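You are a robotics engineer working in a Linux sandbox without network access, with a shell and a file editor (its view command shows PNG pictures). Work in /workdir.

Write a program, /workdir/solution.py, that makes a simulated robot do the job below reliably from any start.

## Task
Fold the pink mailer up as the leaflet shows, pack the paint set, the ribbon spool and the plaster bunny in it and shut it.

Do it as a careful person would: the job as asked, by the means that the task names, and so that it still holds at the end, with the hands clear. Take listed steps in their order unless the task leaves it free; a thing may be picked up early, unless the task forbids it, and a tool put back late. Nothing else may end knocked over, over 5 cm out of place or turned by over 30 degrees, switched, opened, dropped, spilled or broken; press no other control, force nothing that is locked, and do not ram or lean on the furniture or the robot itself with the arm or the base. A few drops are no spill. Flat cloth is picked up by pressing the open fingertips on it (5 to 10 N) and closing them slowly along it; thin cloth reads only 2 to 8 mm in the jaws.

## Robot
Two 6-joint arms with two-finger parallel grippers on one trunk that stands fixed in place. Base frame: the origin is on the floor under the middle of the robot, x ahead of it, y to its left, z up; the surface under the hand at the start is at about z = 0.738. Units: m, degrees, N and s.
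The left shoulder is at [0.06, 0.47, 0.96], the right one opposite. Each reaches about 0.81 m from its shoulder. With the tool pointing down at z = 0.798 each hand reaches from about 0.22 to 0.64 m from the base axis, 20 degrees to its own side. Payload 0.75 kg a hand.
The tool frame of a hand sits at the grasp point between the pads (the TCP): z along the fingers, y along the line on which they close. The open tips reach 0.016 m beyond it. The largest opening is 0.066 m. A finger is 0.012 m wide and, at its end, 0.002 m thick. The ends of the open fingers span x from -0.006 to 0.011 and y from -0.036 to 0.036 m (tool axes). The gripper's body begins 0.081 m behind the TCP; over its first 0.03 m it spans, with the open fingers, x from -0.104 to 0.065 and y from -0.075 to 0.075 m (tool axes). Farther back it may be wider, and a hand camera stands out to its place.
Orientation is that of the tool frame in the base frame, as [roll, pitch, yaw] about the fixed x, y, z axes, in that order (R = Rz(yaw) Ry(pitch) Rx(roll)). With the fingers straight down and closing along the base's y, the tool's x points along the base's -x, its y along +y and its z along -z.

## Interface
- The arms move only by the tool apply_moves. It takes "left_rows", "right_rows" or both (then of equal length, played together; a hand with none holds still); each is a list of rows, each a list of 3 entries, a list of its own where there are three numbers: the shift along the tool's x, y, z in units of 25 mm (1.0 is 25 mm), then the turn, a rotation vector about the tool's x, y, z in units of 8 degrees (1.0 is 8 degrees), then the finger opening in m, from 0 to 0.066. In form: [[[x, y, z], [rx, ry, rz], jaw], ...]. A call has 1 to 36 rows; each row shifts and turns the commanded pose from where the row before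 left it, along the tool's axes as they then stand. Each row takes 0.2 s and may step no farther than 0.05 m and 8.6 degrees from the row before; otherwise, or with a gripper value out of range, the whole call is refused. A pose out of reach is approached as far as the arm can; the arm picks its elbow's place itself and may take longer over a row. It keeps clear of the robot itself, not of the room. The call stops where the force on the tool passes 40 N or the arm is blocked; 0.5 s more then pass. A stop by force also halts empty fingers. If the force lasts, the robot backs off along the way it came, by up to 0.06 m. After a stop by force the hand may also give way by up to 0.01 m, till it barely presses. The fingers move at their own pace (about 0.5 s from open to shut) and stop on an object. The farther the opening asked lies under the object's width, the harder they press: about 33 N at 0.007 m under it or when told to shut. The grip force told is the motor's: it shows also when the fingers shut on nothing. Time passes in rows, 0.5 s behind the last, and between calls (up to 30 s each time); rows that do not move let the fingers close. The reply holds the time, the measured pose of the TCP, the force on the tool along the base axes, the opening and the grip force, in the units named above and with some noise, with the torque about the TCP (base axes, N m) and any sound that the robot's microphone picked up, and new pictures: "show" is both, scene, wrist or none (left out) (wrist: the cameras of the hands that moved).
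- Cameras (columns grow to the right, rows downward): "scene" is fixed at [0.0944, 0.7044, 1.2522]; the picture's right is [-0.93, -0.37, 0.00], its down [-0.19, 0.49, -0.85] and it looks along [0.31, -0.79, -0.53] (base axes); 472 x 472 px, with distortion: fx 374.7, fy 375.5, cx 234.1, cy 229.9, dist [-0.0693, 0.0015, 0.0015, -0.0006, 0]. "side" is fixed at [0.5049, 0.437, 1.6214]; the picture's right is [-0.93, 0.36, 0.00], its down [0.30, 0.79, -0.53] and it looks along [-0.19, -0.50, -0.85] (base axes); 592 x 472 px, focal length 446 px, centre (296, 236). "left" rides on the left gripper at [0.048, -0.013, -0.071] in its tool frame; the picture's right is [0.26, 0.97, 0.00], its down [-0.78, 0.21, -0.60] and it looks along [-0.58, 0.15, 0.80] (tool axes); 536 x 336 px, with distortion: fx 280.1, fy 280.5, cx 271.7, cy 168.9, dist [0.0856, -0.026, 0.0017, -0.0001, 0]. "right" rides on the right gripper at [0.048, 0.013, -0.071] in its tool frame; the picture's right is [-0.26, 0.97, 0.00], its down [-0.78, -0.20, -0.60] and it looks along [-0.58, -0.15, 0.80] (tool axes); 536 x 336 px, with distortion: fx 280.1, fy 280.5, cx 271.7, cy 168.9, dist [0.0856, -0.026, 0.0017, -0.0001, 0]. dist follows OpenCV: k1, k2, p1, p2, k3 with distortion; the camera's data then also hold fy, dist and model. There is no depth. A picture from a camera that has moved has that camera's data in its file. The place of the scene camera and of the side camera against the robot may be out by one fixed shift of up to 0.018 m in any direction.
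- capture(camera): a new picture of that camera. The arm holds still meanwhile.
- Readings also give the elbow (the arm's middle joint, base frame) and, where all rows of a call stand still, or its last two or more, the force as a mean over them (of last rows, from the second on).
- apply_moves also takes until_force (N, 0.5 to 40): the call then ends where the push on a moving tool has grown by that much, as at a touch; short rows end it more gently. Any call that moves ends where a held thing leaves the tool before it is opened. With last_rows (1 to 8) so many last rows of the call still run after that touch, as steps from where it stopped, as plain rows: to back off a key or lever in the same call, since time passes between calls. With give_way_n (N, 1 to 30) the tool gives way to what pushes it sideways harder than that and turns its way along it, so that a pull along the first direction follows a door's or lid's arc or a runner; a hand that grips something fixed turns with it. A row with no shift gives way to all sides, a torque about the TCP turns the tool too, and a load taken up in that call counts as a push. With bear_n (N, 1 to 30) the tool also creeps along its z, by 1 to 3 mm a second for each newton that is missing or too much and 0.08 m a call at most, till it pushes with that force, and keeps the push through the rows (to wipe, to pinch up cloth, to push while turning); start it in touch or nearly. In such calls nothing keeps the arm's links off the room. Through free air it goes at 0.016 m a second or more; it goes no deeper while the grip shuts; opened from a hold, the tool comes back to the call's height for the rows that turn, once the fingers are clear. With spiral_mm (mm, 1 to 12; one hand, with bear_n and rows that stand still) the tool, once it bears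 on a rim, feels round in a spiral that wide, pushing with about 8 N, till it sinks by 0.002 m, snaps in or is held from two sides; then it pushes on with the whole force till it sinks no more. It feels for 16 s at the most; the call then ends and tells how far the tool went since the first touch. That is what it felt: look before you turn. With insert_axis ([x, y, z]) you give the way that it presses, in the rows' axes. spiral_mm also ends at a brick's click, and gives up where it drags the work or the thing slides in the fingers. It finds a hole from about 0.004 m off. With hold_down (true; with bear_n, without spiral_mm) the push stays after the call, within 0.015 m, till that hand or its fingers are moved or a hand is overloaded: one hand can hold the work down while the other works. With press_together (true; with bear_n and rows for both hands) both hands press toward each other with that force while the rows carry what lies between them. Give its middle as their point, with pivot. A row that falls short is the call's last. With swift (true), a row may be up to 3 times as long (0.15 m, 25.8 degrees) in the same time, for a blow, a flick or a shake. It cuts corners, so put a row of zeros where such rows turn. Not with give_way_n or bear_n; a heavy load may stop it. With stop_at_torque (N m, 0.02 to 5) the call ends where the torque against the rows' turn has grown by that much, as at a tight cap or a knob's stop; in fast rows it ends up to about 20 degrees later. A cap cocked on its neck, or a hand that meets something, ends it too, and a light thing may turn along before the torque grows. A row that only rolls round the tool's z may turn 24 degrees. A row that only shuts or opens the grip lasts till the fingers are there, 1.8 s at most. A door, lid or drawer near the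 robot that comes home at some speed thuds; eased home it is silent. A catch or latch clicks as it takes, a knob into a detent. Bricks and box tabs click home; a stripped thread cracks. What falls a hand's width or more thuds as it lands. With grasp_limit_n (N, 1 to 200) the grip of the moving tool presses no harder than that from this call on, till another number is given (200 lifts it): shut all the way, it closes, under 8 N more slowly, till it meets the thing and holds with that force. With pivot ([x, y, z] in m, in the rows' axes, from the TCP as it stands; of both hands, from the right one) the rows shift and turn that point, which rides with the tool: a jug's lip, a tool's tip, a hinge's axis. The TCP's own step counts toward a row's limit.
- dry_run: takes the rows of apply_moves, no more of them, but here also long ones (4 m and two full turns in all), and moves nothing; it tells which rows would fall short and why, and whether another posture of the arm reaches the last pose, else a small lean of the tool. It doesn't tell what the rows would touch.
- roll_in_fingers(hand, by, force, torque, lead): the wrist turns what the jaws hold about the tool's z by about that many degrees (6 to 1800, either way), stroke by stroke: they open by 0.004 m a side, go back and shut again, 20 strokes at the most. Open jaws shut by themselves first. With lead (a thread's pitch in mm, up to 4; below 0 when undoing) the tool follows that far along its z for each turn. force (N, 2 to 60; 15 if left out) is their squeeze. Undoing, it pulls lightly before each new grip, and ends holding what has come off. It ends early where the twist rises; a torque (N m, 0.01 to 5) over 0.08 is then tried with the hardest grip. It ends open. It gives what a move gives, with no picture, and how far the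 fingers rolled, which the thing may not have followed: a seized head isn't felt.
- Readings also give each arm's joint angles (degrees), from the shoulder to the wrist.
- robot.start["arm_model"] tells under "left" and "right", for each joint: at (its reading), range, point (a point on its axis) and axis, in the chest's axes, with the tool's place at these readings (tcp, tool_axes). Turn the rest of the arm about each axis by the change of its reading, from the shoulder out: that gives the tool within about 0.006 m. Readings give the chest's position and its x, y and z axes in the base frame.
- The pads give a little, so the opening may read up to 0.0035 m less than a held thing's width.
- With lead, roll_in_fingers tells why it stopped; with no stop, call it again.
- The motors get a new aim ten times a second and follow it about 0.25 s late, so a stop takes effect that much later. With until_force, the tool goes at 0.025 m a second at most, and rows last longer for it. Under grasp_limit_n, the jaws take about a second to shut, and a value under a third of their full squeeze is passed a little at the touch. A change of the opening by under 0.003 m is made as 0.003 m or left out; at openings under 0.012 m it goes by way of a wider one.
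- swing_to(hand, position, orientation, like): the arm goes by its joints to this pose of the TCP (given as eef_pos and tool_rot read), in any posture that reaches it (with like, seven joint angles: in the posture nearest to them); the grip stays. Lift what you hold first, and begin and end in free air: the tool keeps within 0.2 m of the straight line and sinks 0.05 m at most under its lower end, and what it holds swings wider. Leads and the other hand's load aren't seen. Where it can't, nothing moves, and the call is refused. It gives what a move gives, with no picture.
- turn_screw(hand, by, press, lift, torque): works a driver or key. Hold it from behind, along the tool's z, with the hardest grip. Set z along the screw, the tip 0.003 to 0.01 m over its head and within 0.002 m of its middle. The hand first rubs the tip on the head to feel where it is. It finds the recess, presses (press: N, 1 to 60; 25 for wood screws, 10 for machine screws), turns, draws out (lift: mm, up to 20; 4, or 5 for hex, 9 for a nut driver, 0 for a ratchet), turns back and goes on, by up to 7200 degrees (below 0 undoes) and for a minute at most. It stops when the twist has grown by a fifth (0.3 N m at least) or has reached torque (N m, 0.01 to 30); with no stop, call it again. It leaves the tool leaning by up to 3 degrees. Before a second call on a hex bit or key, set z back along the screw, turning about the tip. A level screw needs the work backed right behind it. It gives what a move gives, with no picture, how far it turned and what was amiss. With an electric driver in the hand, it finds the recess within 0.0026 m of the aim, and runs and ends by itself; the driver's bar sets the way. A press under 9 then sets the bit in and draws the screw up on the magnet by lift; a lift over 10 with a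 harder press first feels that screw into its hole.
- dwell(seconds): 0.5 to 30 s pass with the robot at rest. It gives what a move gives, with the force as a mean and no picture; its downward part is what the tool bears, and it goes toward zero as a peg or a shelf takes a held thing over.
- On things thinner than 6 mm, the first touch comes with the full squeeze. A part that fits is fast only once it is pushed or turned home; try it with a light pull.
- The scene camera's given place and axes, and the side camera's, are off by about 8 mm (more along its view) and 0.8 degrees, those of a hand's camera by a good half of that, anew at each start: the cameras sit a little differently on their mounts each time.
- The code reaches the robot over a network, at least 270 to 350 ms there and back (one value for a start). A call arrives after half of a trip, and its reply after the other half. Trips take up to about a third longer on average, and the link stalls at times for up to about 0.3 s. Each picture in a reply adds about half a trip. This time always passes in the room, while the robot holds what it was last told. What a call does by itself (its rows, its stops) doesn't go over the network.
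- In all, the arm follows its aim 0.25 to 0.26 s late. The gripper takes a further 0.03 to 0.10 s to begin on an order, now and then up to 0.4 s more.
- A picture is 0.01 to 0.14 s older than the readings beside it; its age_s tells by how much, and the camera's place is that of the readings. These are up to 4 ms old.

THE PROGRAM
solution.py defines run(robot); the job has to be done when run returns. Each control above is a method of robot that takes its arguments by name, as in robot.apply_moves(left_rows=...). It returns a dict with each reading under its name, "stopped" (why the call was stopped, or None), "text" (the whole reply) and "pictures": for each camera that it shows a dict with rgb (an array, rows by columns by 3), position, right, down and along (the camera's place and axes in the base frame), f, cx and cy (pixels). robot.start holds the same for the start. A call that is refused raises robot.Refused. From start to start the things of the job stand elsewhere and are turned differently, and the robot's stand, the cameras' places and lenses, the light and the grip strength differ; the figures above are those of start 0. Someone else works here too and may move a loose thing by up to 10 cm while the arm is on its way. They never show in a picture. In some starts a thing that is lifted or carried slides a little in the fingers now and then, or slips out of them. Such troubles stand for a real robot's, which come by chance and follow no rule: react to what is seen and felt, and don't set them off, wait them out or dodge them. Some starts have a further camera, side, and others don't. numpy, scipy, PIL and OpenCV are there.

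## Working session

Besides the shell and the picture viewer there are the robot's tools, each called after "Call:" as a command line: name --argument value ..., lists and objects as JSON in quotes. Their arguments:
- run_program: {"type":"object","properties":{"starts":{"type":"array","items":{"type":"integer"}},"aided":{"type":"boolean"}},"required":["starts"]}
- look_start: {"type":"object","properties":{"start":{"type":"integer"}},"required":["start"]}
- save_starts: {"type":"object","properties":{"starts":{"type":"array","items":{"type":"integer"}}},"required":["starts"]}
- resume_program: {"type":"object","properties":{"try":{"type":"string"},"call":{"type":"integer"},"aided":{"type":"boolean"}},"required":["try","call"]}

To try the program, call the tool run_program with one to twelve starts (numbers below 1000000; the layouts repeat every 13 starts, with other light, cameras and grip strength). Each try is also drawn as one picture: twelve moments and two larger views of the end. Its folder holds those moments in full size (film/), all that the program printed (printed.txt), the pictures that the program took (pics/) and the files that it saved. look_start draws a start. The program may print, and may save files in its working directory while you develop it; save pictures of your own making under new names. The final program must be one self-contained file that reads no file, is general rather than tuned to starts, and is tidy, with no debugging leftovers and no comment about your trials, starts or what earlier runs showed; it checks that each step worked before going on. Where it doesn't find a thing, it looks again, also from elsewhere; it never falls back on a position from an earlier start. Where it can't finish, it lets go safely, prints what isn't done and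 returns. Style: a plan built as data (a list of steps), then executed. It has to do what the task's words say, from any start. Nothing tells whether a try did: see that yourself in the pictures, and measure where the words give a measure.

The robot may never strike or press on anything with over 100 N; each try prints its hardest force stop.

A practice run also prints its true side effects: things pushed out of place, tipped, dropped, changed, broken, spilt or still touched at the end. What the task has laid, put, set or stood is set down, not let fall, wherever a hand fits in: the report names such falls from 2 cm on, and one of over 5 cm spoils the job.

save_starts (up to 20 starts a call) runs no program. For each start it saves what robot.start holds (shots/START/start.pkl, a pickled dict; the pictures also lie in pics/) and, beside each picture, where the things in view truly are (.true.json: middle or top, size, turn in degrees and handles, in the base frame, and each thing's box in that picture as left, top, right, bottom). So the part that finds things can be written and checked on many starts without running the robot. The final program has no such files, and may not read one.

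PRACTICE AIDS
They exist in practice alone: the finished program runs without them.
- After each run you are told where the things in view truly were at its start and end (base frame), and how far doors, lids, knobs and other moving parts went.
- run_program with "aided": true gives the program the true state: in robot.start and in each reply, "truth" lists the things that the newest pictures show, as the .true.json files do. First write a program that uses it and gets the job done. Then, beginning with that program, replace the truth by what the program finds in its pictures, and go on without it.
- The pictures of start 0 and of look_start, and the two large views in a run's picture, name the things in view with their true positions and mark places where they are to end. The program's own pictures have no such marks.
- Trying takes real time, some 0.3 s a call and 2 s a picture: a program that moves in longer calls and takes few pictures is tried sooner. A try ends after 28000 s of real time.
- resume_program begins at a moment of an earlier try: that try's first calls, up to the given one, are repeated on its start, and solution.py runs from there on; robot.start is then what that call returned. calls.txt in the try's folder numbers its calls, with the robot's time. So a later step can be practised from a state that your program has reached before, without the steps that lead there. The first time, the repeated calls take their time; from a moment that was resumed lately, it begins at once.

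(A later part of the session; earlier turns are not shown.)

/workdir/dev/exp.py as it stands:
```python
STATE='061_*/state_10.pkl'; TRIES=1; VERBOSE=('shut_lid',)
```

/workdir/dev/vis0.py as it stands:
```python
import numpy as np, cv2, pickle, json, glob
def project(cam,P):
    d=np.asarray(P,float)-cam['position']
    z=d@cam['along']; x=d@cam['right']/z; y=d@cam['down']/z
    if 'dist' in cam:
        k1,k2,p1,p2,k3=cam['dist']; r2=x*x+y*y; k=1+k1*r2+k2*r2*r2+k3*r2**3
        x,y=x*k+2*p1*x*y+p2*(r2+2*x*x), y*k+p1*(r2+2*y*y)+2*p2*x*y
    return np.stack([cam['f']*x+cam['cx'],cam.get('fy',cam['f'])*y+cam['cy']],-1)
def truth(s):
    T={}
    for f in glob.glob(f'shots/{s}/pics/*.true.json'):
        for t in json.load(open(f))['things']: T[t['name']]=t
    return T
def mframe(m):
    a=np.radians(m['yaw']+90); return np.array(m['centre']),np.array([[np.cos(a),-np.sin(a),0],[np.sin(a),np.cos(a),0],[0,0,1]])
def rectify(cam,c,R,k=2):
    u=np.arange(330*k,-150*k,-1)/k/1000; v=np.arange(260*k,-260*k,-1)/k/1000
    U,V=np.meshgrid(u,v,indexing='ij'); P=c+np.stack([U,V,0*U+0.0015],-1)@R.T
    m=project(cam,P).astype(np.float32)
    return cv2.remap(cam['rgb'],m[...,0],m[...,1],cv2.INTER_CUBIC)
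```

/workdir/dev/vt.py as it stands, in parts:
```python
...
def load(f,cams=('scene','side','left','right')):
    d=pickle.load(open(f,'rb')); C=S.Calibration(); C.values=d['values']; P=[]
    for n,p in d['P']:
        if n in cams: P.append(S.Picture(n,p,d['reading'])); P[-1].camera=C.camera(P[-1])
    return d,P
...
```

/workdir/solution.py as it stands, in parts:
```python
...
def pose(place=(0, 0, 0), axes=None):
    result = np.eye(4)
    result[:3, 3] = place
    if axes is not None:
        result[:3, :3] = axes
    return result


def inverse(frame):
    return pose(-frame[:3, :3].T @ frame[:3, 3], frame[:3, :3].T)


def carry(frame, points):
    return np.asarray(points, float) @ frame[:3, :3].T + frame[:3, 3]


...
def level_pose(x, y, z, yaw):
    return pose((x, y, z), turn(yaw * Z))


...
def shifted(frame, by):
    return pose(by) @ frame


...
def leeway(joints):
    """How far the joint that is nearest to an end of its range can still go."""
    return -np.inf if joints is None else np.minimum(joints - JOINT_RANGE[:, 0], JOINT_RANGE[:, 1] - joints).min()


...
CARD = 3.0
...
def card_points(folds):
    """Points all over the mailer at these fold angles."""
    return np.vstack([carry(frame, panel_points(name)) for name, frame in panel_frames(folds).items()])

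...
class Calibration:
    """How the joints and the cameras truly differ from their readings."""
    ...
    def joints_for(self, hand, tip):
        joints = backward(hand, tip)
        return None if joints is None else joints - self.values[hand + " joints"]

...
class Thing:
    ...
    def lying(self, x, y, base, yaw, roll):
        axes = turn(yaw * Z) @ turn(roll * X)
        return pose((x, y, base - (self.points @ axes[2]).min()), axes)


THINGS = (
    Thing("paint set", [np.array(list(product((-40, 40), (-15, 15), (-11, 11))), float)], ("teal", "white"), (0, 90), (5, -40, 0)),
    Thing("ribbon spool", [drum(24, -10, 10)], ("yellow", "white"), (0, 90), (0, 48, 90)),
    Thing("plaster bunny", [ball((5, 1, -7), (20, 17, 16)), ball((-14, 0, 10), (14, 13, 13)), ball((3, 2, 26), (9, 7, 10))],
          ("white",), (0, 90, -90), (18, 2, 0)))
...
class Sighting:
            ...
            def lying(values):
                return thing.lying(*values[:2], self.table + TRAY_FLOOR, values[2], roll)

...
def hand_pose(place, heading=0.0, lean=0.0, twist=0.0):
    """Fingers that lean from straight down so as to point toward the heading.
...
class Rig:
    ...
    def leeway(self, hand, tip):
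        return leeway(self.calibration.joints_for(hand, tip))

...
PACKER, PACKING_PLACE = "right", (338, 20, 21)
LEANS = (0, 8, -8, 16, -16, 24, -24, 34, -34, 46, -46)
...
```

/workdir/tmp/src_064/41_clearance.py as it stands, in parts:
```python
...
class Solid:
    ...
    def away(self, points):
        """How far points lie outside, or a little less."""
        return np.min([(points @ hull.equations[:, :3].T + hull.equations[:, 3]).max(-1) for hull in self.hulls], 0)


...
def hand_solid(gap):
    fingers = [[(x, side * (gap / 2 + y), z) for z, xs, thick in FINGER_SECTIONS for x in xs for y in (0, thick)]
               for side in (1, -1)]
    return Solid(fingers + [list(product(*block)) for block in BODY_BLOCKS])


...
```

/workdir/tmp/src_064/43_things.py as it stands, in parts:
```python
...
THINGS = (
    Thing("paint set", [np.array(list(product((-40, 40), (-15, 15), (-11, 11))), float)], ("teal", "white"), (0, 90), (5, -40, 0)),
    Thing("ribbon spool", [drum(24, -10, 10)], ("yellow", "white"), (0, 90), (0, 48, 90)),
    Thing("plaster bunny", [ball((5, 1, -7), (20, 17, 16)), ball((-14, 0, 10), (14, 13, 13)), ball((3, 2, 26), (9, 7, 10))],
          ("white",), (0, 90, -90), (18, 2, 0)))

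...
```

```bash
cd /workdir && cat src/70_folding.py src/72_lid.py
```

```text
# ---------------------------------------------------------------- folding

BACK_WALL_PLACE, FRONT_WALL_PLACE, EAR_PLACE = (318, 102, 24), (404, 36, -8), (368, 38, 0)
SIDE_WALL_PLACES = {"left": (388, -35, 0), "right": (388, 35, 0)}
OVERFOLD = 148
END = {"front": -1, "back": 1}


def ear_grasp(end, wall, ear, reach=24, slant=45):
    return grasp(f"left {end} ear", (92 * END[end], 90 + reach), 90 - slant * END[end], 1,
                 {f"{end} wall": wall, f"left {end} ear": ear})


def lid_grasp(wall, slope, place=(220, 40), bearing=45):
    return grasp("lid", place, bearing, 1, {"back wall": wall, "lid": slope - wall})


def lid_slope(job):
    return job.folds["back wall"] + job.folds["lid"]


def take_ear(job, end):
    ear = FlatPanel(job.left, 90 * END[end], 90, 55)
    ear.hook()
    ear.sweep_up(22, 17, 1)
    job.expect({f"left {end} ear": 87})


def hold_floor_front(hand):
    hand.hold_down((-52, 33), (-67, 40, -67))


def lift_back_wall(job):
    """Lifts the back wall, and the lid with it, by its ear."""
    left, right = job.left, job.right
    right.hold_down((88, 70), (-80, 40, 100), (-50, 40, 60), (-50, 15, 150))
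    take_ear(job, "back")
    right.let_up()
    right.park()
    left.slide_to(BACK_WALL_PLACE)
    hold_floor_front(right)
    left.grip(14)
    left.follow(ear_grasp("back", 0, 90))
    left.pinch("the ear")
    job.expect({"back wall": 52, "left back ear": 0})
    left.follow(*[ear_grasp("back", wall, ear) for wall, ear in
                  ((20, 80), (40, 60), (60, 35), (80, 0), (95, -30), (105, -45))], rest=10)
    left.follow(*[ear_grasp("back", wall, ear) for wall, ear in ((85, -25), (70, -10))])
    left.grip(50)
    left.follow(backed(left.aim, 50))
    right.let_up()


def crease_back_wall(job):
    """Folds the back wall far over by the lid, so that it springs back to upright."""
    left, right = job.left, job.right
    bring(job, BACK_WALL_PLACE, 20)
    hold_floor_front(right)
    start = job.folds["back wall"], lid_slope(job)
    left.travel(lid_grasp(*start, (200, 165), 60))
    left.follow(lid_grasp(*start, (200, 120), 60), lid_grasp(*start, (220, 100)), lid_grasp(*start))
    left.pinch("the lid")
    job.expect({"back wall": 80, "lid": -54, "left back ear": -12, "right back ear": -24})
    for wall, slope, force in ((70, 52, 4), (90, 50, 5), (120, 50, 6), (OVERFOLD, 52, 9)):
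        left.follow(Aim(lid_grasp(wall, slope), push=force * toward(0, wall + 90)), speed=40)
    left.crease(toward(0, OVERFOLD + 90))
    left.follow(*[lid_grasp(wall, slope) for wall, slope in ((130, 44), (110, 37), (88, 32))])
    left.grip(40)
    left.follow(lid_grasp(82, 27, (220, 115)), lid_grasp(82, 27, (192, 115), 95), lid_grasp(82, 27, (188, 160), 95))
    right.let_up()


def raise_front_wall(job):
    """Folds the front wall far over by its ear, so that it springs back to upright."""
    left, right = job.left, job.right
    bring(job, FRONT_WALL_PLACE)
    right.hold_down((-88, 60), (-90, 30, 90))
    take_ear(job, "front")
    right.let_up()
    right.hold_down((30, 40), (0, 0, 0))
    left.grip(14)
    left.follow(ear_grasp("front", 0, 90))
    left.pinch("the ear")
    job.expect({"front wall": 88, "left front ear": -12, "right front ear": -15})
    for wall, ear in ((20, 80), (40, 60), (60, 35), (80, 5), (100, -25), (125, -45), (OVERFOLD, -50)):
        left.follow(Aim(ear_grasp("front", wall, ear), push=6 * (wall > 130) * toward(180, wall + 90)))
    left.crease(toward(180, OVERFOLD + 90))
    left.follow(*[ear_grasp("front", wall, ear) for wall, ear in ((130, -40), (110, -30), (90, -25))])
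    left.grip(40)
    left.follow(backed(left.aim, 50))
    left.park()
    right.let_up()


def hold_front_wall(hand, place, force=8, v=42):
    """Pinches the front wall, slides the mailer to that place and presses it down there."""
    tip = grasp("front wall", (-103, v), 150, 1, {"front wall": 88})
    hand.approach(backed(tip, 45), 30)
    hand.follow(tip)
    hand.pinch("the front wall")
    hand.follow(Aim(tip, push=-4 * Z))
    hand.slide_to(place)
    hand.follow(Aim(hand.aim, push=-force * Z))


def bring(job, place, tolerance=8):
    """Slides the mailer to that place, by its front wall or, until that stands, by a wing of the lid."""
    if job.stands_at(place, tolerance):
        return
    if job.folds["front wall"] > 70:
        hand = job.right if job.frame[1, 3] + place[1] < 140 else job.left
        hold_front_wall(hand, place, 4)
    else:
        hand, tip = job.left, lid_grasp(job.folds["back wall"], lid_slope(job), (192, 115), 95)
        hand.approach(backed(tip, 45), 44)
        hand.follow(tip)
        hand.pinch("the lid's wing")
        hand.follow(shifted(tip, 4 * Z))
        hand.slide_to(place)
    hand.let_go(36, 45)
    hand.park()
    job.locate()


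def ear_top_grasp(end, wall, ear, slant=80):
    return grasp(f"left {end} ear", (103 * END[end], 120), 90 - slant * END[end], 1,
                 {f"{end} wall": wall, f"left {end} ear": ear})


def fold_ear(job, side, end):
    """Swings an ear in from above and folds it far over, so that it stays along the floor's edge."""
    hand, name = job.hands[side], f"{side} {end} ear"
    hold_front_wall(hand.other, EAR_PLACE, v=51)
    wall, ear = job.folds[f"{end} wall"], max(job.folds[name], -15)
    hand.travel(backed(ear_top_grasp(end, wall, ear, 32), 45), 38)
    hand.follow(ear_top_grasp(end, wall, ear, 32), Aim(ear_top_grasp(end, wall, 15, 38), 24),
                ear_top_grasp(end, wall, 45, 60), Aim(ear_top_grasp(end, 86, 65), 14))
    hand.pinch("the ear")
    hand.follow(*[ear_top_grasp(end, 88, ear) for ear in np.linspace(75, 153, 6)], rest=20)
    hand.follow(*[ear_top_grasp(end, 88, ear) for ear in (135, 115, 95)])
    job.expect({name: 87})
    hand.let_go()
    hand.park()
    hand.other.let_go()


def side_folds(outer, roll):
    return {"left outer wall": outer, "left wall top": roll / 2, "left inner wall": roll / 2}


def straddle(outer, inner):
    """The hand whose two fingertips are at these places (v, w) across the side wall."""
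    span = np.subtract(inner, outer)
    lean = np.degrees(np.arctan2(span[1], -span[0]))
    return Aim(hand_pose((30, *(outer + span / 2)), -90, lean, 180), min(OPEN, np.linalg.norm(span)))


def raise_side_wall(job, side):
    """Tips the mailer to get a finger under the side wall's edge, and breaks the wall's creases in."""
    hand = job.hands[side]

    def inner_grasp(outer, roll):
        return grasp("left inner wall", (0, 206), 90, 1, side_folds(outer, roll))

    hold_front_wall(hand.other, SIDE_WALL_PLACES[side])
    wall, held = FlatPanel(hand, 0, 165, 72.2), hand.other.aim
    hand.travel(wall.pad(0, 8, 25, OPEN))
    hand.follow(wall.pad(0, 8, 4, OPEN))
    hand.settle()
    hand.other.follow(turn_about((59, 0, 0), 12 * Y) @ held)
    hand.follow(Aim(wall.pad(0, -3, 4), HOOK_JAW), Aim(wall.pad(0, -3, 4), push=-2 * Y), speed=20)
    hand.other.follow(held, Aim(held, push=-8 * Z))
    job.expect({f"{side} outer wall": 33, f"{side} wall top": 8, f"{side} inner wall": 38})
    wall.sweep_up(12, 11, 5)
    hand.follow(inner_grasp(0, 90), inner_grasp(2, 110), rest=10)
    hand.follow(*[inner_grasp(*angles) for angles in ((25, 82), (45, 58), (68, 34))], rest=10)
    hand.follow(inner_grasp(50, 42), inner_grasp(36, 48))
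    hand.let_go()
    hand.other.let_go()


def roll_side_wall(job, side):
    """Stands the outer wall up with one finger while the other rolls the inner wall over the ears."""
    hand, heard = job.hands[side], job.rig.clicks
    hold_front_wall(hand.other, SIDE_WALL_PLACES[side])
    start = straddle((215, 44), (183, 76))
    hand.travel(start.pose, start.jaw)
    job.expect({f"{side} outer wall": 89, f"{side} wall top": 60, f"{side} inner wall": 120})
    hand.follow(straddle((167, 44), (135, 76)), straddle((136, 54), (104, 86)), straddle((113, 54), (81, 86)))
    hand.follow(*[straddle((96, min(54, w)), (v, w)) for v, w in ((60, 80), (56, 65), (58, 52), (66, 42), (76, 38), (83, 38))],
                speed=20)
    squeeze_wall(hand)
    hand.other.let_go()
    lock_tabs(hand, heard)
    job.expect({f"{side} outer wall": 90, f"{side} wall top": 90, f"{side} inner wall": 90, "back wall": 88})


def squeeze_wall(hand):
    """Squeezes the rolled wall until its three layers lie flat on each other."""
    pinch = hand_pose((30, 89.5, hand.tip[2, 3]), twist=180)
    for _ in range(12):
        hand.follow(Aim(pinch, 0, -6 * Z), rest=15, grasp_limit_n=FULL_GRIP)
        if hand.gap < 9.3:
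            return
    raise Trouble("the wall does not close up")


def lock_tabs(hand, heard):
    """Eases the grip on the wall while the back of a finger of the other hand presses on its top,
    until its tabs click home."""
    rig, other = hand.rig, hand.other
    top = hand_pose((-27, -13.5 - hand.tip[1, 3], 80), -29, 64, 80)
    other.travel(shifted(top, (-6, 0, 14)), 12)
    other.follow(shifted(top, 8 * Z))
    other.settle()
    for force in (25, 27, 29, 30):
        other.follow(top, Aim(top, push=force * (0.06 * Y - Z)), speed=20, rest=5)
        for limit in (10, 6, 4, 3, 2, 1):
            if rig.clicks == heard:
                hand.follow(Aim(hand.aim, 0, -6 * Z), rest=10, grasp_limit_n=limit)
        if rig.clicks > heard:
            break
        other.follow(top)
        squeeze_wall(hand)
    hand.follow(Aim(hand.tip, 20), rest=15, grasp_limit_n=FULL_GRIP)
    other.follow(other.tip, shifted(other.tip, (-4, 0, 8)), backed(shifted(other.tip, 8 * Z), 40))
    other.park()
    hand.let_go(36, 55)
    if rig.clicks == heard:
        raise Trouble("the wall's tabs have not clicked home")


# ---------------------------------------------------------------- the lid

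LID_PLACE, SHUTTING_PLACE = (356, 15, 0), (366, 60, 12)


def lid_folds(slope, flap=0):
    return {"back wall": 89, "lid": slope - 89, "tuck flap": flap}


def flap_grasp(slope, flap):
    return grasp("tuck flap", (281, 60), 80, -1, lid_folds(slope, flap))


def fold_flap(job):
    """Pinches the tuck flap from the side and folds it far over."""
    hold_front_wall(job.right, LID_PLACE, 16)
    hand, slope, flap = job.left, lid_slope(job), job.folds["tuck flap"]
    hand.travel(backed(flap_grasp(slope, flap), 40), 50)
    hand.follow(flap_grasp(slope, flap))
    hand.pinch("the tuck flap")
    job.expect({"tuck flap": 78, "lid": job.folds["lid"]})
    hand.follow(*[flap_grasp(slope, flap) for flap in np.linspace(flap, 135, 10)], rest=20)
    hand.follow(*[flap_grasp(slope, flap) for flap in (120, 100, 82)])
    hand.let_go(back=40)
    job.right.let_go()


def fork(slope, wing, radius, slack, force=0, tilt=20):
    """The hand with its upper fingertip against the outside of the wing and its lower finger under the lid."""
    jaw = max(12, radius * sin(wing - tilt) + slack)
    place = (196, 81.5, CARD / 2) + radius * toward(90, wing)
    return Aim(panel_frames(lid_folds(slope))["lid"] @ pad_pose(place, -90, 90 - tilt, 180, -jaw), jaw, -force * Y)


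def fold_wing(job, side):
    """Pinches a wing to fold it up, then squeezes it far over, so that it stays square to the lid."""
    hand, name = job.hands[side], f"{side} lid wing"

    def wing_grasp(wing):
        return grasp("left lid wing", (196, 122), 79, 1, {**lid_folds(slope), "left lid wing": wing})

    bring(job, LID_PLACE, 14)
    hand.other.hold_down((27, 0), (0, 28, 0))
    slope, wing = lid_slope(job), job.folds[name]
    hand.travel(backed(wing_grasp(wing), 40), 50)
    hand.follow(wing_grasp(wing))
    hand.pinch("the lid's wing")
    job.expect({name: 55})
    hand.follow(*map(wing_grasp, np.linspace(wing, 100, 5)), rest=10)
    hand.follow(*map(wing_grasp, (80, 55)))
    hand.let_go(back=35)
    start = fork(slope, 25, 85, 12)
    hand.travel(start.pose, start.jaw)
    hand.follow(*[fork(slope, wing, 44, 12, force) for wing, force in ((40, 0), (60, 1.5), (85, 2.4), (110, 2.2), (130, 1.8))],
                speed=40)
    hand.follow(fork(slope, 149, 44, 2, 1.2), speed=30, rest=20)
    job.expect({name: 86, "lid": job.folds["lid"]})
    hand.follow(fork(slope, 125, 44, 12), fork(slope, 95, 44, 12), fork(slope, 50, 60, 25))
    hand.other.let_up()


def corner_straddle(slope, flap, on_lid=32, on_flap=32, slant=45, v=25):
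    """The hand with one fingertip on the lid and the other on the tuck flap, so far from their crease."""
    frames = panel_frames(lid_folds(slope, flap))
    rear = carry(frames["lid"], (242.4 - on_lid, v, 0))
    front = carry(frames["tuck flap"], (242.4 + on_flap, v, 0))
    across = unit(rear - front)
    along = cos(slant) * np.cross(Y, across) - sin(slant) * Y
    return Aim(pose((rear + front) / 2, np.column_stack([np.cross(across, along), across, along])),
               min(OPEN, np.linalg.norm(front - rear)))


def raise_lid(job):
    """Swings the lid past upright by a wing."""
    def wing_grasp(slope):
        return grasp("left lid wing", (192, 116), 50, 1, {**lid_folds(slope), "left lid wing": 88})

    bring(job, SHUTTING_PLACE, 14)
    hand, start = job.left, lid_slope(job)
    hand.approach(backed(wing_grasp(start), 45), 30)
    hand.follow(wing_grasp(start))
    hand.pinch("the lid's wing")
    job.expect({"lid": 8})
    hand.follow(*[Aim(wing_grasp(slope), push=-2.5 * Z) for slope in np.linspace(start, 118, 7)], rest=15)
    hand.follow(wing_grasp(106))
    hand.let_go(back=40)


def lid_press(slope, jaw, lean=0, slant=25, force=2):
    """The hand with its rear fingertip on the lid."""
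    place = carry(panel_frames(lid_folds(slope))["lid"], (210, 25, 0))
    axes = turn(-lean * Y) @ turn(-slant * X) @ hand_pose(place, twist=90)[:3, :3]
    return Aim(pose(place, axes) @ pose((0, -jaw / 2, 0)), jaw, -force * Z)


def shut_lid(job):
    """Brings the lid down with its flap bent in past the front wall, and presses it home."""
    bring(job, SHUTTING_PLACE, 14)
    hand, slope = job.left, lid_slope(job)
    start = corner_straddle(slope, job.folds["tuck flap"], slant=40)
    hand.approach(backed(start.pose, 45), OPEN)
    hand.follow(start.pose)
    job.expect({"lid": 91, "tuck flap": 88})
    for slope, flap, slant, force in ((slope, 85, 40, 2), (110, 105, 38, 4), (120, 117, 36, 3), (130, 123, 34, 2),
                                      (140, 123, 32, 2), (150, 122, 30, 2), (160, 116, 30, 2)):
        hand.follow(replace(corner_straddle(slope, flap, slant=slant), push=-force * Z), speed=30)
    hand.follow(lid_press(160, 38, 15, 30), lid_press(160, 60), speed=30)
    hand.follow(*[lid_press(slope, 60) for slope in (165, 170, 175, 180)], speed=20)
    hand.follow(lid_press(180, 60, force=10), rest=8)
    hand.follow(hand.tip)
    hand.follow(shifted(hand.tip, 10 * Z), speed=20)
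    hand.follow(shifted(hand.tip, 60 * Z))
```

```bash
cd /workdir && cat dev/fake.py && cat src/50_motion.py && cat outs
```

```text
"""fake.py layout first last: dry run of the plan's steps against a kinematic stand-in: reach and clearance only"""
import sys,pickle,os,io,contextlib,traceback; sys.path[:0]=['/workdir','/workdir/dev']
import solution as S, numpy as np
from scipy.spatial.transform import Rotation
from vis0 import truth
from design import clr
S.STATE='004_start9/state_cal.pkl'; S.FAKE=True; S.body=None; S.TRIES=1; S.VERBOSE=False
lay,first,S.UPTO=map(int,sys.argv[1:4]); S.FROM=first-1; TR=truth(lay); st=pickle.load(open('/workdir/runs/'+S.STATE,'rb'))
D=np.array(eval(os.environ.get('D','0,0,0')),float)
DONE={3:{'back wall':52},4:{'back wall':79,'lid':-53,'left back ear':-12,'right back ear':-24},5:{'front wall':88,'left front ear':-12,'right front ear':-15},6:{'left back ear':87},7:{'left front ear':87},8:{'right back ear':87},9:{'right front ear':87},
10:{'right outer wall':33,'right inner wall':45},11:{'right outer wall':90,'right wall top':90,'right inner wall':90,'back wall':89,'lid':-58},12:{'left outer wall':33,'left inner wall':45},13:{'left outer wall':90,'left wall top':90,'left inner wall':90},14:{'tuck flap':78},15:{'left lid wing':87},16:{'right lid wing':86},20:{'lid':8}}
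AT={3:S.BACK_WALL_PLACE,5:S.FRONT_WALL_PLACE,6:S.EAR_PLACE,10:S.SIDE_WALL_PLACES['right'],12:S.SIDE_WALL_PLACES['left'],14:S.LID_PLACE,17:S.PACKING_PLACE,20:S.SHUTTING_PLACE}
class Fake:
    class Refused(Exception): pass
    def __init__(s): s.start=dict(st['reading'],pictures={})
    def prepare(s,job):
        m=TR['pink mailer']; job.frame=S.level_pose(*(1000*np.array(m['centre'])-[0,0,1.5]),m['yaw']+90); z=job.table
        for t in S.THINGS: job.loose[t]=t.lying(*1000*np.array(TR[t.name]['centre'][:2]),z+5,TR[t.name]['yaw'],0)
        for i in range(first):
            job.folds.update(DONE.get(i,{}))
            if i in AT: job.frame=S.level_pose(*AT[i][:2],z,AT[i][2])
        job.frame=S.pose((*D[:2],0))@job.frame@S.level_pose(0,0,0,D[2]); job.stand_back()
    def rep(s):
        r=dict(s.start,text='t: click',stopped=None)
        for h,a in S.rig.arms.items():
            T=S.forward(h,a.aim)@S.inverse(S.TIP_FROM_TCP)
            r[h+'_eef_pos']=T[:3,3]/1000; r[h+'_tool_rot']=Rotation.from_matrix(T[:3,:3]).as_euler('xyz',degrees=True); r[h+'_joint angles']=np.insert(a.aim,2,0); r[h+'_finger_gap']=max(a.jaw,W[0])/1000
        return r
    def apply_moves(s,**k): return s.rep()
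    dwell=swing_to=apply_moves
W=[2]; S.Rig.look=lambda s,n:None
class Sight:
    def __init__(s,*a): pass
    def fit(s,t,*a): return S.job.loose[t] if t in S.job.loose else S.job.frame@S.job.packed[t],1
    def likely_places(s,t): return [0]
S.Sighting=Sight; _take=S.take
def take(job,t,plan):
    W[0]=plan.width; q=[job.rig.calibration.joints_for('right',T).round() for T in (plan.take,plan.put)]
    print('PLAN',t.name,'lean',np.degrees(np.arccos(-plan.take[2,2])).round(),*q,file=sys.stderr); _take(job,t,plan)
S.take=take; _put=S.put
def put(*a): _put(*a); W[0]=2
S.put=put
LAST=[0]; _vet=S.Rig.vet
def v2(s,ways):
    fr=[f for f in traceback.extract_stack() if f.filename.endswith('solution.py')]
    tips={k:s.tip(k) for k in S.HANDS}; g={k:s.gap(k) for k in S.HANDS}; worst={}; n=len(next(iter(ways.values())))
    def note(k,v,i,lim):
        if v<lim and v<worst.get(k,(1e9,))[0]: worst[k]=(v,i)
    for i,stage in enumerate(zip(*ways.values())):
        for h,a in zip(ways,stage):
            q=s.calibration.joints_for(h,a.pose); tips[h],g[h]=a.pose,a.jaw
            if q is None: note(h[0]+':FAR',0,i,1); continue
            m=np.minimum(q-S.JOINT_RANGE[:,0],S.JOINT_RANGE[:,1]-q); note(f'{h[0]}:J{m.argmin()+1}',m.min(),i,2); note(h[0]+':q3',q[2],i,36)
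            note(h[0]+':platform',S.off_platform(S.forward(h,q+S.give(h,q,a.push)),a.jaw),i,10)
        note('hands',S.hands_apart(tips,g),i,9)
        if os.environ.get('F'):
            for h in list(ways)[:1]:
                for k,v in clr(S.inverse(S.job.frame)@tips[h],g[h],S.job.folds).items(): note(h[0]+':'+k,v,i,3)
    key={k:round(v/3) for k,(v,i) in worst.items()}; new=key!=LAST[0]; LAST[0]=key
    if worst and new and not os.environ.get('Q'): print('VET',fr[3].name,fr[3].line[:40],'|',' '.join(f'{k}={v:.0f}@{i}' for k,(v,i) in worst.items()),f'/{n}',file=sys.stderr)
    _vet(s,ways)
S.Rig.vet=v2
os.chdir('/workdir/tmp'); b=io.StringIO()
with contextlib.redirect_stdout(b): S.run(Fake())
print('layout',lay,'calls',S.spy.n-st['n'],*[l for l in b.getvalue().split('\n') if any(k in l for k in('TROUBLE','CRASH','FAIL','real'))])

# ---------------------------------------------------------------- moving the arms

OPEN = 66.0
GENTLE_GRIP, FULL_GRIP = 13, 200
ROW_TIME, MOST_ROWS = 0.2, 36
LENS, SIGHT = np.array([45, -13, -87.0]), unit([-0.45, 0.11, 0.88])
TURNING_PLACE = np.array([420, 280, 930.0])
STIFFNESS = np.array([43, 265, 227, 80, 37, 10.4])
USUAL_LEAD = np.array([[-0.27, -1.75, -1.0, -0.2, -0.1, -0.35], [0.25, -0.45, 0.05, 0.25, 0.22, 0.45]])


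def hand_pose(place, heading=0.0, lean=0.0, twist=0.0):
    """Fingers that lean from straight down so as to point toward the heading.

    The twist is the bearing of the hand's camera from the fingers before they lean.
    """
    down = turn(twist * Z) @ np.diag([1.0, -1, -1])
    return pose(place, turn(lean * np.array([sin(heading), -cos(heading), 0])) @ down)


def backed(tip, by):
    return tip @ pose(-by * Z)


def view_pose(hand, target, away, lean, twist):
    """A hand whose camera shows the target from that far away, just past the fingertips."""
    place = (LENS + away * SIGHT) * (1, SIDE[hand], 1)
    return hand_pose(target, twist, lean, twist) @ pose(-place)


def mirrored(hand, frame):
    """A pose of the left hand as it is, or its mirror image for the right hand."""
    flip = np.diag([1, SIDE[hand], 1, 1])
    return flip @ frame @ flip


def give(hand, joints, push):
    """By how much the soft joints yield when the fingertips push with this force."""
    if not np.any(push):
        return np.zeros(6)
    levers = np.array([forward(hand, joints + 0.01 * one)[:3, 3] for one in np.eye(6)]) - forward(hand, joints)[:3, 3]
    return np.degrees(levers / 1000 / np.radians(0.01) @ push / STIFFNESS)


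@dataclass(eq=False)
class Aim:
    """Where the fingertips are to be, how far open (None: as they are) and how they are to push."""
    pose: np.ndarray
    jaw: float = None
    push: np.ndarray = field(default_factory=lambda: np.zeros(3))

    def toward(self, goal, count):
        jaws = np.linspace(self.jaw, self.jaw if goal.jaw is None else goal.jaw, count + 1)[1:]
        pushes = np.linspace(self.push, goal.push, count + 1)[1:]
        return [Aim(*parts) for parts in zip(between(self.pose, goal.pose, count), jaws, pushes)]


class Arm:
    """One arm's commands. Each joint is led by as much as its friction holds it back."""

    def __init__(self, hand, reading):
        self.hand = hand
        self.jaw, self.load = OPEN, None
        self.restart(reading)
        self.lead = USUAL_LEAD.copy()

    def led(self):
        rising = (1 + self.sense) / 2
        lead = (1 - rising) * self.lead[0] + rising * self.lead[1]
        return forward(self.hand, self.aim + lead + give(self.hand, self.aim, self.push))

    def lead_to(self, joints, aim):
        self.sense = np.clip(self.sense + (joints - self.aim) / 0.04, -1, 1)
        self.lead = USUAL_LEAD + (self.lead - USUAL_LEAD) * np.exp(-np.abs(joints - self.aim).max() / 60)
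        self.aim, self.push = joints, aim.push
        return self.led(), aim.jaw

    def row(self, command, jaw):
        step = TIP_FROM_TCP @ inverse(self.command) @ command @ inverse(TIP_FROM_TCP)
        self.command, self.jaw = command, jaw
        return [(step[:3, 3] / 25).tolist(), (turn_vector(step[:3, :3]) / 8).tolist(), float(np.clip(jaw, 0, OPEN)) / 1000]

    def restart(self, reading):
        """After a stop the robot goes on from about where the arm has got to."""
        self.aim, self.command = read_joints(reading, self.hand), read_pose(reading, self.hand)
        self.sense, self.push, self.exact = np.zeros(6), np.zeros(3), False

    def learn(self, joints):
        """Adjusts the leads by how far the joints came to rest from their aim, in free air."""
        short = np.clip(self.aim - joints, -0.6, 0.6)
        self.lead[0] += 0.7 * short * (self.sense == -1)
        self.lead[1] += 0.7 * short * (self.sense == 1)


class Rig:
    """The robot, moved by true poses of its fingertips."""

    def __init__(self, robot):
        self.robot, self.reading = robot, robot.start
        self.calibration = Calibration()
        self.arms = {hand: Arm(hand, robot.start) for hand in HANDS}
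        self.fixed_cameras = [name for name in ("scene", "side") if name in robot.start["pictures"]]
        self.clicks = 0

    def tip(self, hand):
        return self.calibration.true_pose(hand, read_joints(self.reading, hand))

    def aim(self, hand):
        return self.calibration.true_pose(hand, self.arms[hand].aim)

    def gap(self, hand):
        return 1000 * self.reading[hand + "_finger_gap"]

    def leeway(self, hand, tip):
        return leeway(self.calibration.joints_for(hand, tip))

    def look(self, name):
        picture = Picture(name, self.robot.capture(camera=name)["pictures"][name], self.reading)
        picture.camera = self.calibration.camera(picture)
        return picture

    def anchor(self, hand):
        """Makes the robot's own command known exactly; the hand must be in free air."""
        arm = self.arms[hand]
        tcp = arm.command @ inverse(TIP_FROM_TCP)
        self.reading = self.robot.swing_to(
            hand=hand, position=(tcp[:3, 3] / 1000).tolist(), like=self.reading[hand + "_joint angles"],
            orientation=Rotation.from_matrix(tcp[:3, :3]).as_euler("xyz", degrees=True).tolist())
        arm.exact = True

    def send(self, commands, rest=0, **options):
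        """Plays equally long lists of commands and openings for one hand or both.

        The robot stops whenever card slides off the fingers; unless something is carried, it is sent on.
        """
        arms = [self.arms[hand] for hand in commands]
        stages = list(zip(*commands.values()))
        stages += stages[-1:] * rest
        while stages:
            rows, begun = [[] for _ in arms], []
            for index, stage in enumerate(stages):
                steps = [distance(arm.command, command) for arm, (command, _) in zip(arms, stage)]
                count = int(np.ceil(max(1, *(max(shift / 45, spin / 8.4) for shift, spin in steps))))
                if begun and len(begun) + count > MOST_ROWS:
                    break
                begun += [index] * count
                for arm, own, (command, jaw) in zip(arms, rows, stage):
                    own += [arm.row(part, jaw) for part in between(arm.command, command, count)]
            self.reading = self.robot.apply_moves(**{arm.hand + "_rows": own for arm, own in zip(arms, rows)}, **options)
            self.clicks += self.reading["text"].count("click")
            stopped, done = self.reading["stopped"], begun[-1] + 1
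            if stopped and "left the tool" in stopped and not any(arm.load for arm in arms):
                row = re.search(r"row (\d+)", stopped)
                done = begun[min(int(row[1]), len(begun)) - 1 if row else -1]
                idle = {hand: [(arm.command, arm.jaw)] for hand, arm in self.arms.items() if hand not in commands}
                for arm in self.arms.values():
                    arm.command, arm.exact = read_pose(self.reading, arm.hand), False
                self.send(idle)
            elif stopped or "out of reach" in self.reading["text"]:
                for arm in self.arms.values() if stopped else arms:
                    arm.restart(self.reading)
                raise Trouble(stopped or "an arm fell short of its aim")
            stages = stages[done:]

    def room(self, aims, obstacles=None):
        """How far the hands at these aims keep from the robot and the obstacles."""
        tips = {hand: aims[hand].pose if hand in aims else self.tip(hand) for hand in HANDS}
        gaps = {hand: aims[hand].jaw if hand in aims and not self.arms[hand].load else self.gap(hand) for hand in HANDS}
        room = [hands_apart(tips, gaps)]
        for hand, aim in aims.items():
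            joints = self.calibration.joints_for(hand, aim.pose)
            if leeway(joints) < 0:
                return -np.inf
            room.append(off_platform(forward(hand, joints + give(hand, joints, aim.push)), gaps[hand]))
            if obstacles is not None:
                solids = filter(None, (hand_solid(round(gaps[hand])), self.arms[hand].load))
                room += [solid.away(carry(inverse(aim.pose), obstacles)).min() for solid in solids]
        return min(room)

    def vet(self, ways):
        """Refuses ways that an arm cannot go, or on which a hand would meet the robot."""
        room = [self.room(dict(zip(ways, stage))) for stage in zip(*ways.values())]
        if not min(room) > min(3, room[0] - 3):
            raise Trouble("an arm cannot follow its path")

    def move(self, paths, speed=120.0, rest=0, **options):
        """Takes the hands through their lists of aims, in step with each other."""
        ways = {hand: [Aim(self.aim(hand), self.arms[hand].jaw, self.arms[hand].push)] for hand in paths}
        for stage in zip(*paths.values()):
            count = 1
            for hand, goal in zip(paths, stage):
                last = ways[hand][-1]
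                shift, spin = distance(last.pose, goal.pose)
                strain = np.abs(give(hand, self.arms[hand].aim, goal.push - last.push)).max()
                count = max(count, int(np.ceil(max(shift / (speed * ROW_TIME), spin / 7, strain))))
            for hand, goal in zip(paths, stage):
                ways[hand] += ways[hand][-1].toward(goal, count)
        ways = {hand: way[1:] for hand, way in ways.items()}
        self.vet(ways)
        self.send({hand: [self.arms[hand].lead_to(self.calibration.joints_for(hand, aim.pose), aim) for aim in way]
                   for hand, way in ways.items()}, rest, **options)

    def leg(self, hand, start, end):
        """Aims along a straight line or, for a wide turn, as the joints would swing but without dipping."""
        first, last = (self.calibration.joints_for(hand, aim.pose) for aim in (start, end))
        if first is None or last is None:
            return [end]
        count = 1 + int(max(np.abs(last - first).max() / 7, distance(start.pose, end.pose)[0] / 20))
        aims = start.toward(end, count)
        if np.abs(last - first).max() > 60:
            for aim, joints in zip(aims, np.linspace(first, last, count + 1)[1:]):
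                swung = self.calibration.true_pose(hand, joints)
                aim.pose = shifted(swung, (aim.pose - swung)[2, 3] * Z)
        return aims

    def travel(self, hand, goal, jaw, obstacles):
        """Takes a hand to the goal by the shortest of a few ways round that keeps clear."""
        start, end = Aim(self.aim(hand), max(self.arms[hand].jaw, self.gap(hand))), Aim(goal, jaw)

        def exits(aim):
            tip = aim.pose
            places = [tip, *(shifted(tip, by * Z) for by in (30, 80, 160)), *(backed(tip, by) for by in (40, 110))]
            places += [shifted(place, (-30, 110 * SIDE[hand], 0)) for place in places[:4]]
            return [Aim(place, aim.jaw) for place in places]

        def length(corners):
            return np.linalg.norm(np.diff([aim.pose[:3, 3] for aim in corners], axis=0), axis=1).sum()

        def wanted(aim):
            return min(14, *(room - 2 + 0.1 * distance(aim.pose, near.pose)[0] for near, room in tight))

        @lru_cache(None)
        def clear(first, last, slack):
            return all(self.room({hand: aim}, obstacles) > wanted(aim) - slack for aim in self.leg(hand, first, last)[::-1])

        tight = [(aim, self.room({hand: aim}, obstacles)) for aim in (start, end)]
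        aside = [Aim(pose(TURNING_PLACE * (1, SIDE[hand], 1), aim.pose[:3, :3]), aim.jaw) for aim in (start, end)]
        ways = [(start, out, *detour, back, end) for out, detour, back in product(exits(start), ([], aside), exits(end))]
        for slack, way in product((0, 8), sorted(ways, key=length)):
            pairs = list(zip(way, way[1:]))
            if all(clear(*pair, slack) for pair in pairs[-1:] + pairs):
                leaving, *rest = (self.leg(hand, *pair) for pair in pairs)
                return self.move({hand: sum(rest, [Aim(aim.pose) for aim in leaving])}, speed=200)
        raise Trouble(f"the {hand} hand finds no clear way")

    def settle(self, hand, tolerance=1.5, tries=3):
        """Brings a hand that is in free air onto its aim."""
        arm = self.arms[hand]
        for attempt in range(tries + 1):
            joints = read_joints(self.reading, hand)
            arm.learn(joints)
            if distance(self.tip(hand), self.aim(hand))[0] <= tolerance or attempt == tries:
                return
            off = np.abs(arm.aim - joints) > 0.12
            arm.sense[off] = np.sign(arm.aim - joints)[off]
            self.send({hand: [(arm.led(), arm.jaw)]}, rest=1)
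#!/bin/bash
# outs [run number] [width]: printed.txt of every start of a run
n=${1:-$(ls /workdir/runs | sort | tail -1 | cut -d_ -f1)}
for d in /workdir/runs/${n}_*; do echo "## $(basename $d)"; grep -v '^$' $d/printed.txt | cut -c1-${2:-200}; done
```

```bash
cd /workdir && : > dev/exp.py && ./mk && cat > dev/berth.py <<'E'
import sys,pickle; sys.path[:0]=['/workdir']
import solution as S, numpy as np
from solution import *
st=pickle.load(open('runs/064_start9/state_16.pkl','rb'))
folds=st['job']['folds']; card=card_points(folds)
cal=Calibration(); cal.values=st['values']; F=level_pose(*PACKING_PLACE[:2],st['B'][2,3],PACKING_PLACE[2])
def pts(t,b,yaw=None):
    return carry(t.lying(b[0],b[1],CARD,b[2],0),t.points)
def ev(i,b,others):
    t=THINGS[i]; P=pts(t,(0,0,0)); h=min(16,.62*np.ptp(P[:,2])); w=np.ptp(P[:,1]); out=[]
    O=np.vstack([pts(THINGS[j],bb) for j,bb in others]) if others else None
    for flip in (0,180):
        row=[]
        for lean in sorted(LEANS):
            T=level_pose(*b[:2],CARD,b[2])@hand_pose(h*Z,flip,lean,flip)@pose(8*Z)
            r=min(hand_solid(round(w+8)).away(carry(inverse(shifted(T,l*Z)),card)).min() for l in(0,45,95))
            q=[cal.joints_for('right',F@shifted(T,l*Z)) for l in (0,45,95)]
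            ok=all(leeway(j)>1 and j[2]>28 for j in q)
            o=hand_solid(round(w+8)).away(carry(inverse(T),O)).min() if others else None
            row.append('   -   ' if not ok else f'{r:3.0f}'+(f'/{o:<3.0f}' if others else '    '))
        print(t.name[:6],b,flip,*row)
print(sorted(LEANS))
for b in ((5,-40,0),(5,-45,0),(5,-49,0)): ev(0,b,[])
for b in ((0,48,90),(-8,45,90),(-13,44,90),(-12,44,60),(-12,44,120)): ev(1,b,[])
for b,s,p in (((18,2,0),(0,48,90),(5,-40,0)),((18,0,0),(-8,45,90),(5,-46,0)),((18,2,0),(-13,44,90),(5,-46,0))): print(s,p); ev(2,b,[(0,p),(1,s)])
E
python3 dev/berth.py; cat src/41_clearance.py
```

```text
[-46, -34, -24, -16, -8, 0, 8, 16, 24, 34, 46]
paint  (5, -40, 0) 0    -       -       -     -6       3       6       5       5       4      -6      -8    
paint  (5, -40, 0) 180  -8      -6       4       5       5       6      -1        -       -       -       -   
paint  (5, -45, 0) 0    -       -       -     -6       0       1       0       0      -0      -6     -11    
paint  (5, -45, 0) 180 -11      -6      -0       0       0       1      -1     -10        -       -       -   
paint  (5, -49, 0) 0    -       -       -     -6      -3      -3      -3      -4      -4      -6      -9    
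paint  (5, -49, 0) 180  -9      -6      -4      -4      -3      -3      -3     -14        -       -       -   
ribbon (0, 48, 90) 0    -       -       -       -       -       -      8       7      -1     -19     -22    
ribbon (0, 48, 90) 180  -9      -1       5       7       8        -       -       -       -       -       -   
ribbon (-8, 45, 90) 0    -       -       -       -       -      1       0      -0      -0     -17     -20    
ribbon (-8, 45, 90) 180  -9      -1      -0      -0       0       1        -       -       -       -       -   
ribbon (-13, 44, 90) 0    -       -       -       -       -     -4      -5      -5      -5     -17     -21    
ribbon (-13, 44, 90) 180 -10      -6      -5      -5      -5      -4        -       -       -       -       -   
ribbon (-12, 44, 60) 0    -       -       -       -       -     -7     -10     -11     -11     -11     -10    
ribbon (-12, 44, 60) 180 -10     -16     -11     -11     -10      -7        -       -       -       -       -   
ribbon (-12, 44, 120) 0    -       -       -       -     -9      -5      -3       0     -14     -22     -23    
ribbon (-12, 44, 120) 180 -23      -6      -1      -1      -3      -5        -       -       -       -       -   
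(0, 48, 90) (5, -40, 0)
plaste (18, 2, 0) 0    -       -       -       -       -      8/-2   10/-2   10/-3   10/-3    6/-3   -5/-5 
plaste (18, 2, 0) 180  -5/-5   -6/-3    2/-3    9/-3   10/-2    8/-2     -       -       -       -       -   
(-8, 45, 90) (5, -46, 0)
plaste (18, 0, 0) 0    -       -       -       -       -      8/1    10/0    10/-0   10/-1    6/-2   -5/-3 
plaste (18, 0, 0) 180  -5/-3   -6/-2    2/-1    9/-0   10/0     8/1      -       -       -       -       -   
(-13, 44, 90) (5, -46, 0)
plaste (18, 2, 0) 0    -       -       -       -       -      8/2    10/2    10/1    10/-0    6/-2   -5/-4 
plaste (18, 2, 0) 180  -5/-4   -6/-2    2/-0    9/2    10/2     8/3      -       -       -       -       -   

# ---------------------------------------------------------------- keeping the hands clear

PLATFORM_FRONT, PLATFORM_END, PLATFORM_TOP = 170.0, 610.0, 833.0
FINGER_SECTIONS = ((0, (-5, 5), 1.5), (-30, (-15, 11.5), 13.6), (-55, (-24, 22), 23), (-70, (-30, 30), 24),
                   (-97, (-30, 30), 25))
BODY_BLOCKS = (((-30, 30), (-75, 75), (-127, -97)), ((-110, -30), (-22, 22), (-162, -115)),
               ((30, 65), (-28, 28), (-127, -88)), ((-36, 36), (-32, 32), (-240, -127)))


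class Solid:
    """A union of convex parts, with points all over its surface."""

    def __init__(self, parts):
        self.hulls = [ConvexHull(part) for part in parts]
        shares = np.array([(i, j, 12 - i - j) for i in range(13) for j in range(13 - i)]) / 12
        points = np.vstack([shares @ hull.points[face] for hull in self.hulls for face in hull.simplices])
        corners = np.vstack(parts)
        self.points = np.vstack([corners, points[np.unique(np.round(points / 12), axis=0, return_index=True)[1]]])

    def away(self, points):
        """How far points lie outside, or a little less."""
        return np.min([(points @ hull.equations[:, :3].T + hull.equations[:, 3]).max(-1) for hull in self.hulls], 0)


@lru_cache(None)
def hand_solid(gap):
    fingers = [[(x, side * (gap / 2 + y), z) for z, xs, thick in FINGER_SECTIONS for x in xs for y in (0, thick)]
               for side in (1, -1)]
    return Solid(fingers + [list(product(*block)) for block in BODY_BLOCKS])


def hands_apart(tips, gaps):
    solids = {hand: hand_solid(round(gaps[hand])) for hand in HANDS}
    return min(solids[hand].away(carry(inverse(tips[hand]) @ tips[other], solids[other].points)).min()
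               for hand, other in OTHER.items())


def off_platform(tip, gap):
    """How far a hand keeps from the robot's platform, and from the walls that may stand at its ends."""
    x, y, z = carry(tip, hand_solid(round(gap)).points).T
    return min(np.maximum(x - PLATFORM_FRONT, z - PLATFORM_TOP).min(), PLATFORM_END - np.abs(y).max())
```

```bash
cd /workdir && sed -i 's/(0, 90), (5, -40, 0))/(0, 90), (3, -43, 0))/; s/(0, 48, 90))/(-4, 45, 90))/; s/(18, 2, 0))/(19, 0, 0))/' src/43_things.py && ./mk && grep -n "Thing(" -A1 src/43_things.py | cut -c1-200
```

```text
37:    Thing("paint set", [np.array(list(product((-40, 40), (-15, 15), (-11, 11))), float)], ("teal", "white"), (0, 90), (3, -43, 0)),
38:    Thing("ribbon spool", [drum(24, -10, 10)], ("yellow", "white"), (0, 90), (-4, 45, 90)),
39:    Thing("plaster bunny", [ball((5, 1, -7), (20, 17, 16)), ball((-14, 0, 10), (14, 13, 13)), ball((3, 2, 26), (9, 7, 10))],
40-          ("white",), (0, 90, -90), (19, 0, 0)))
```

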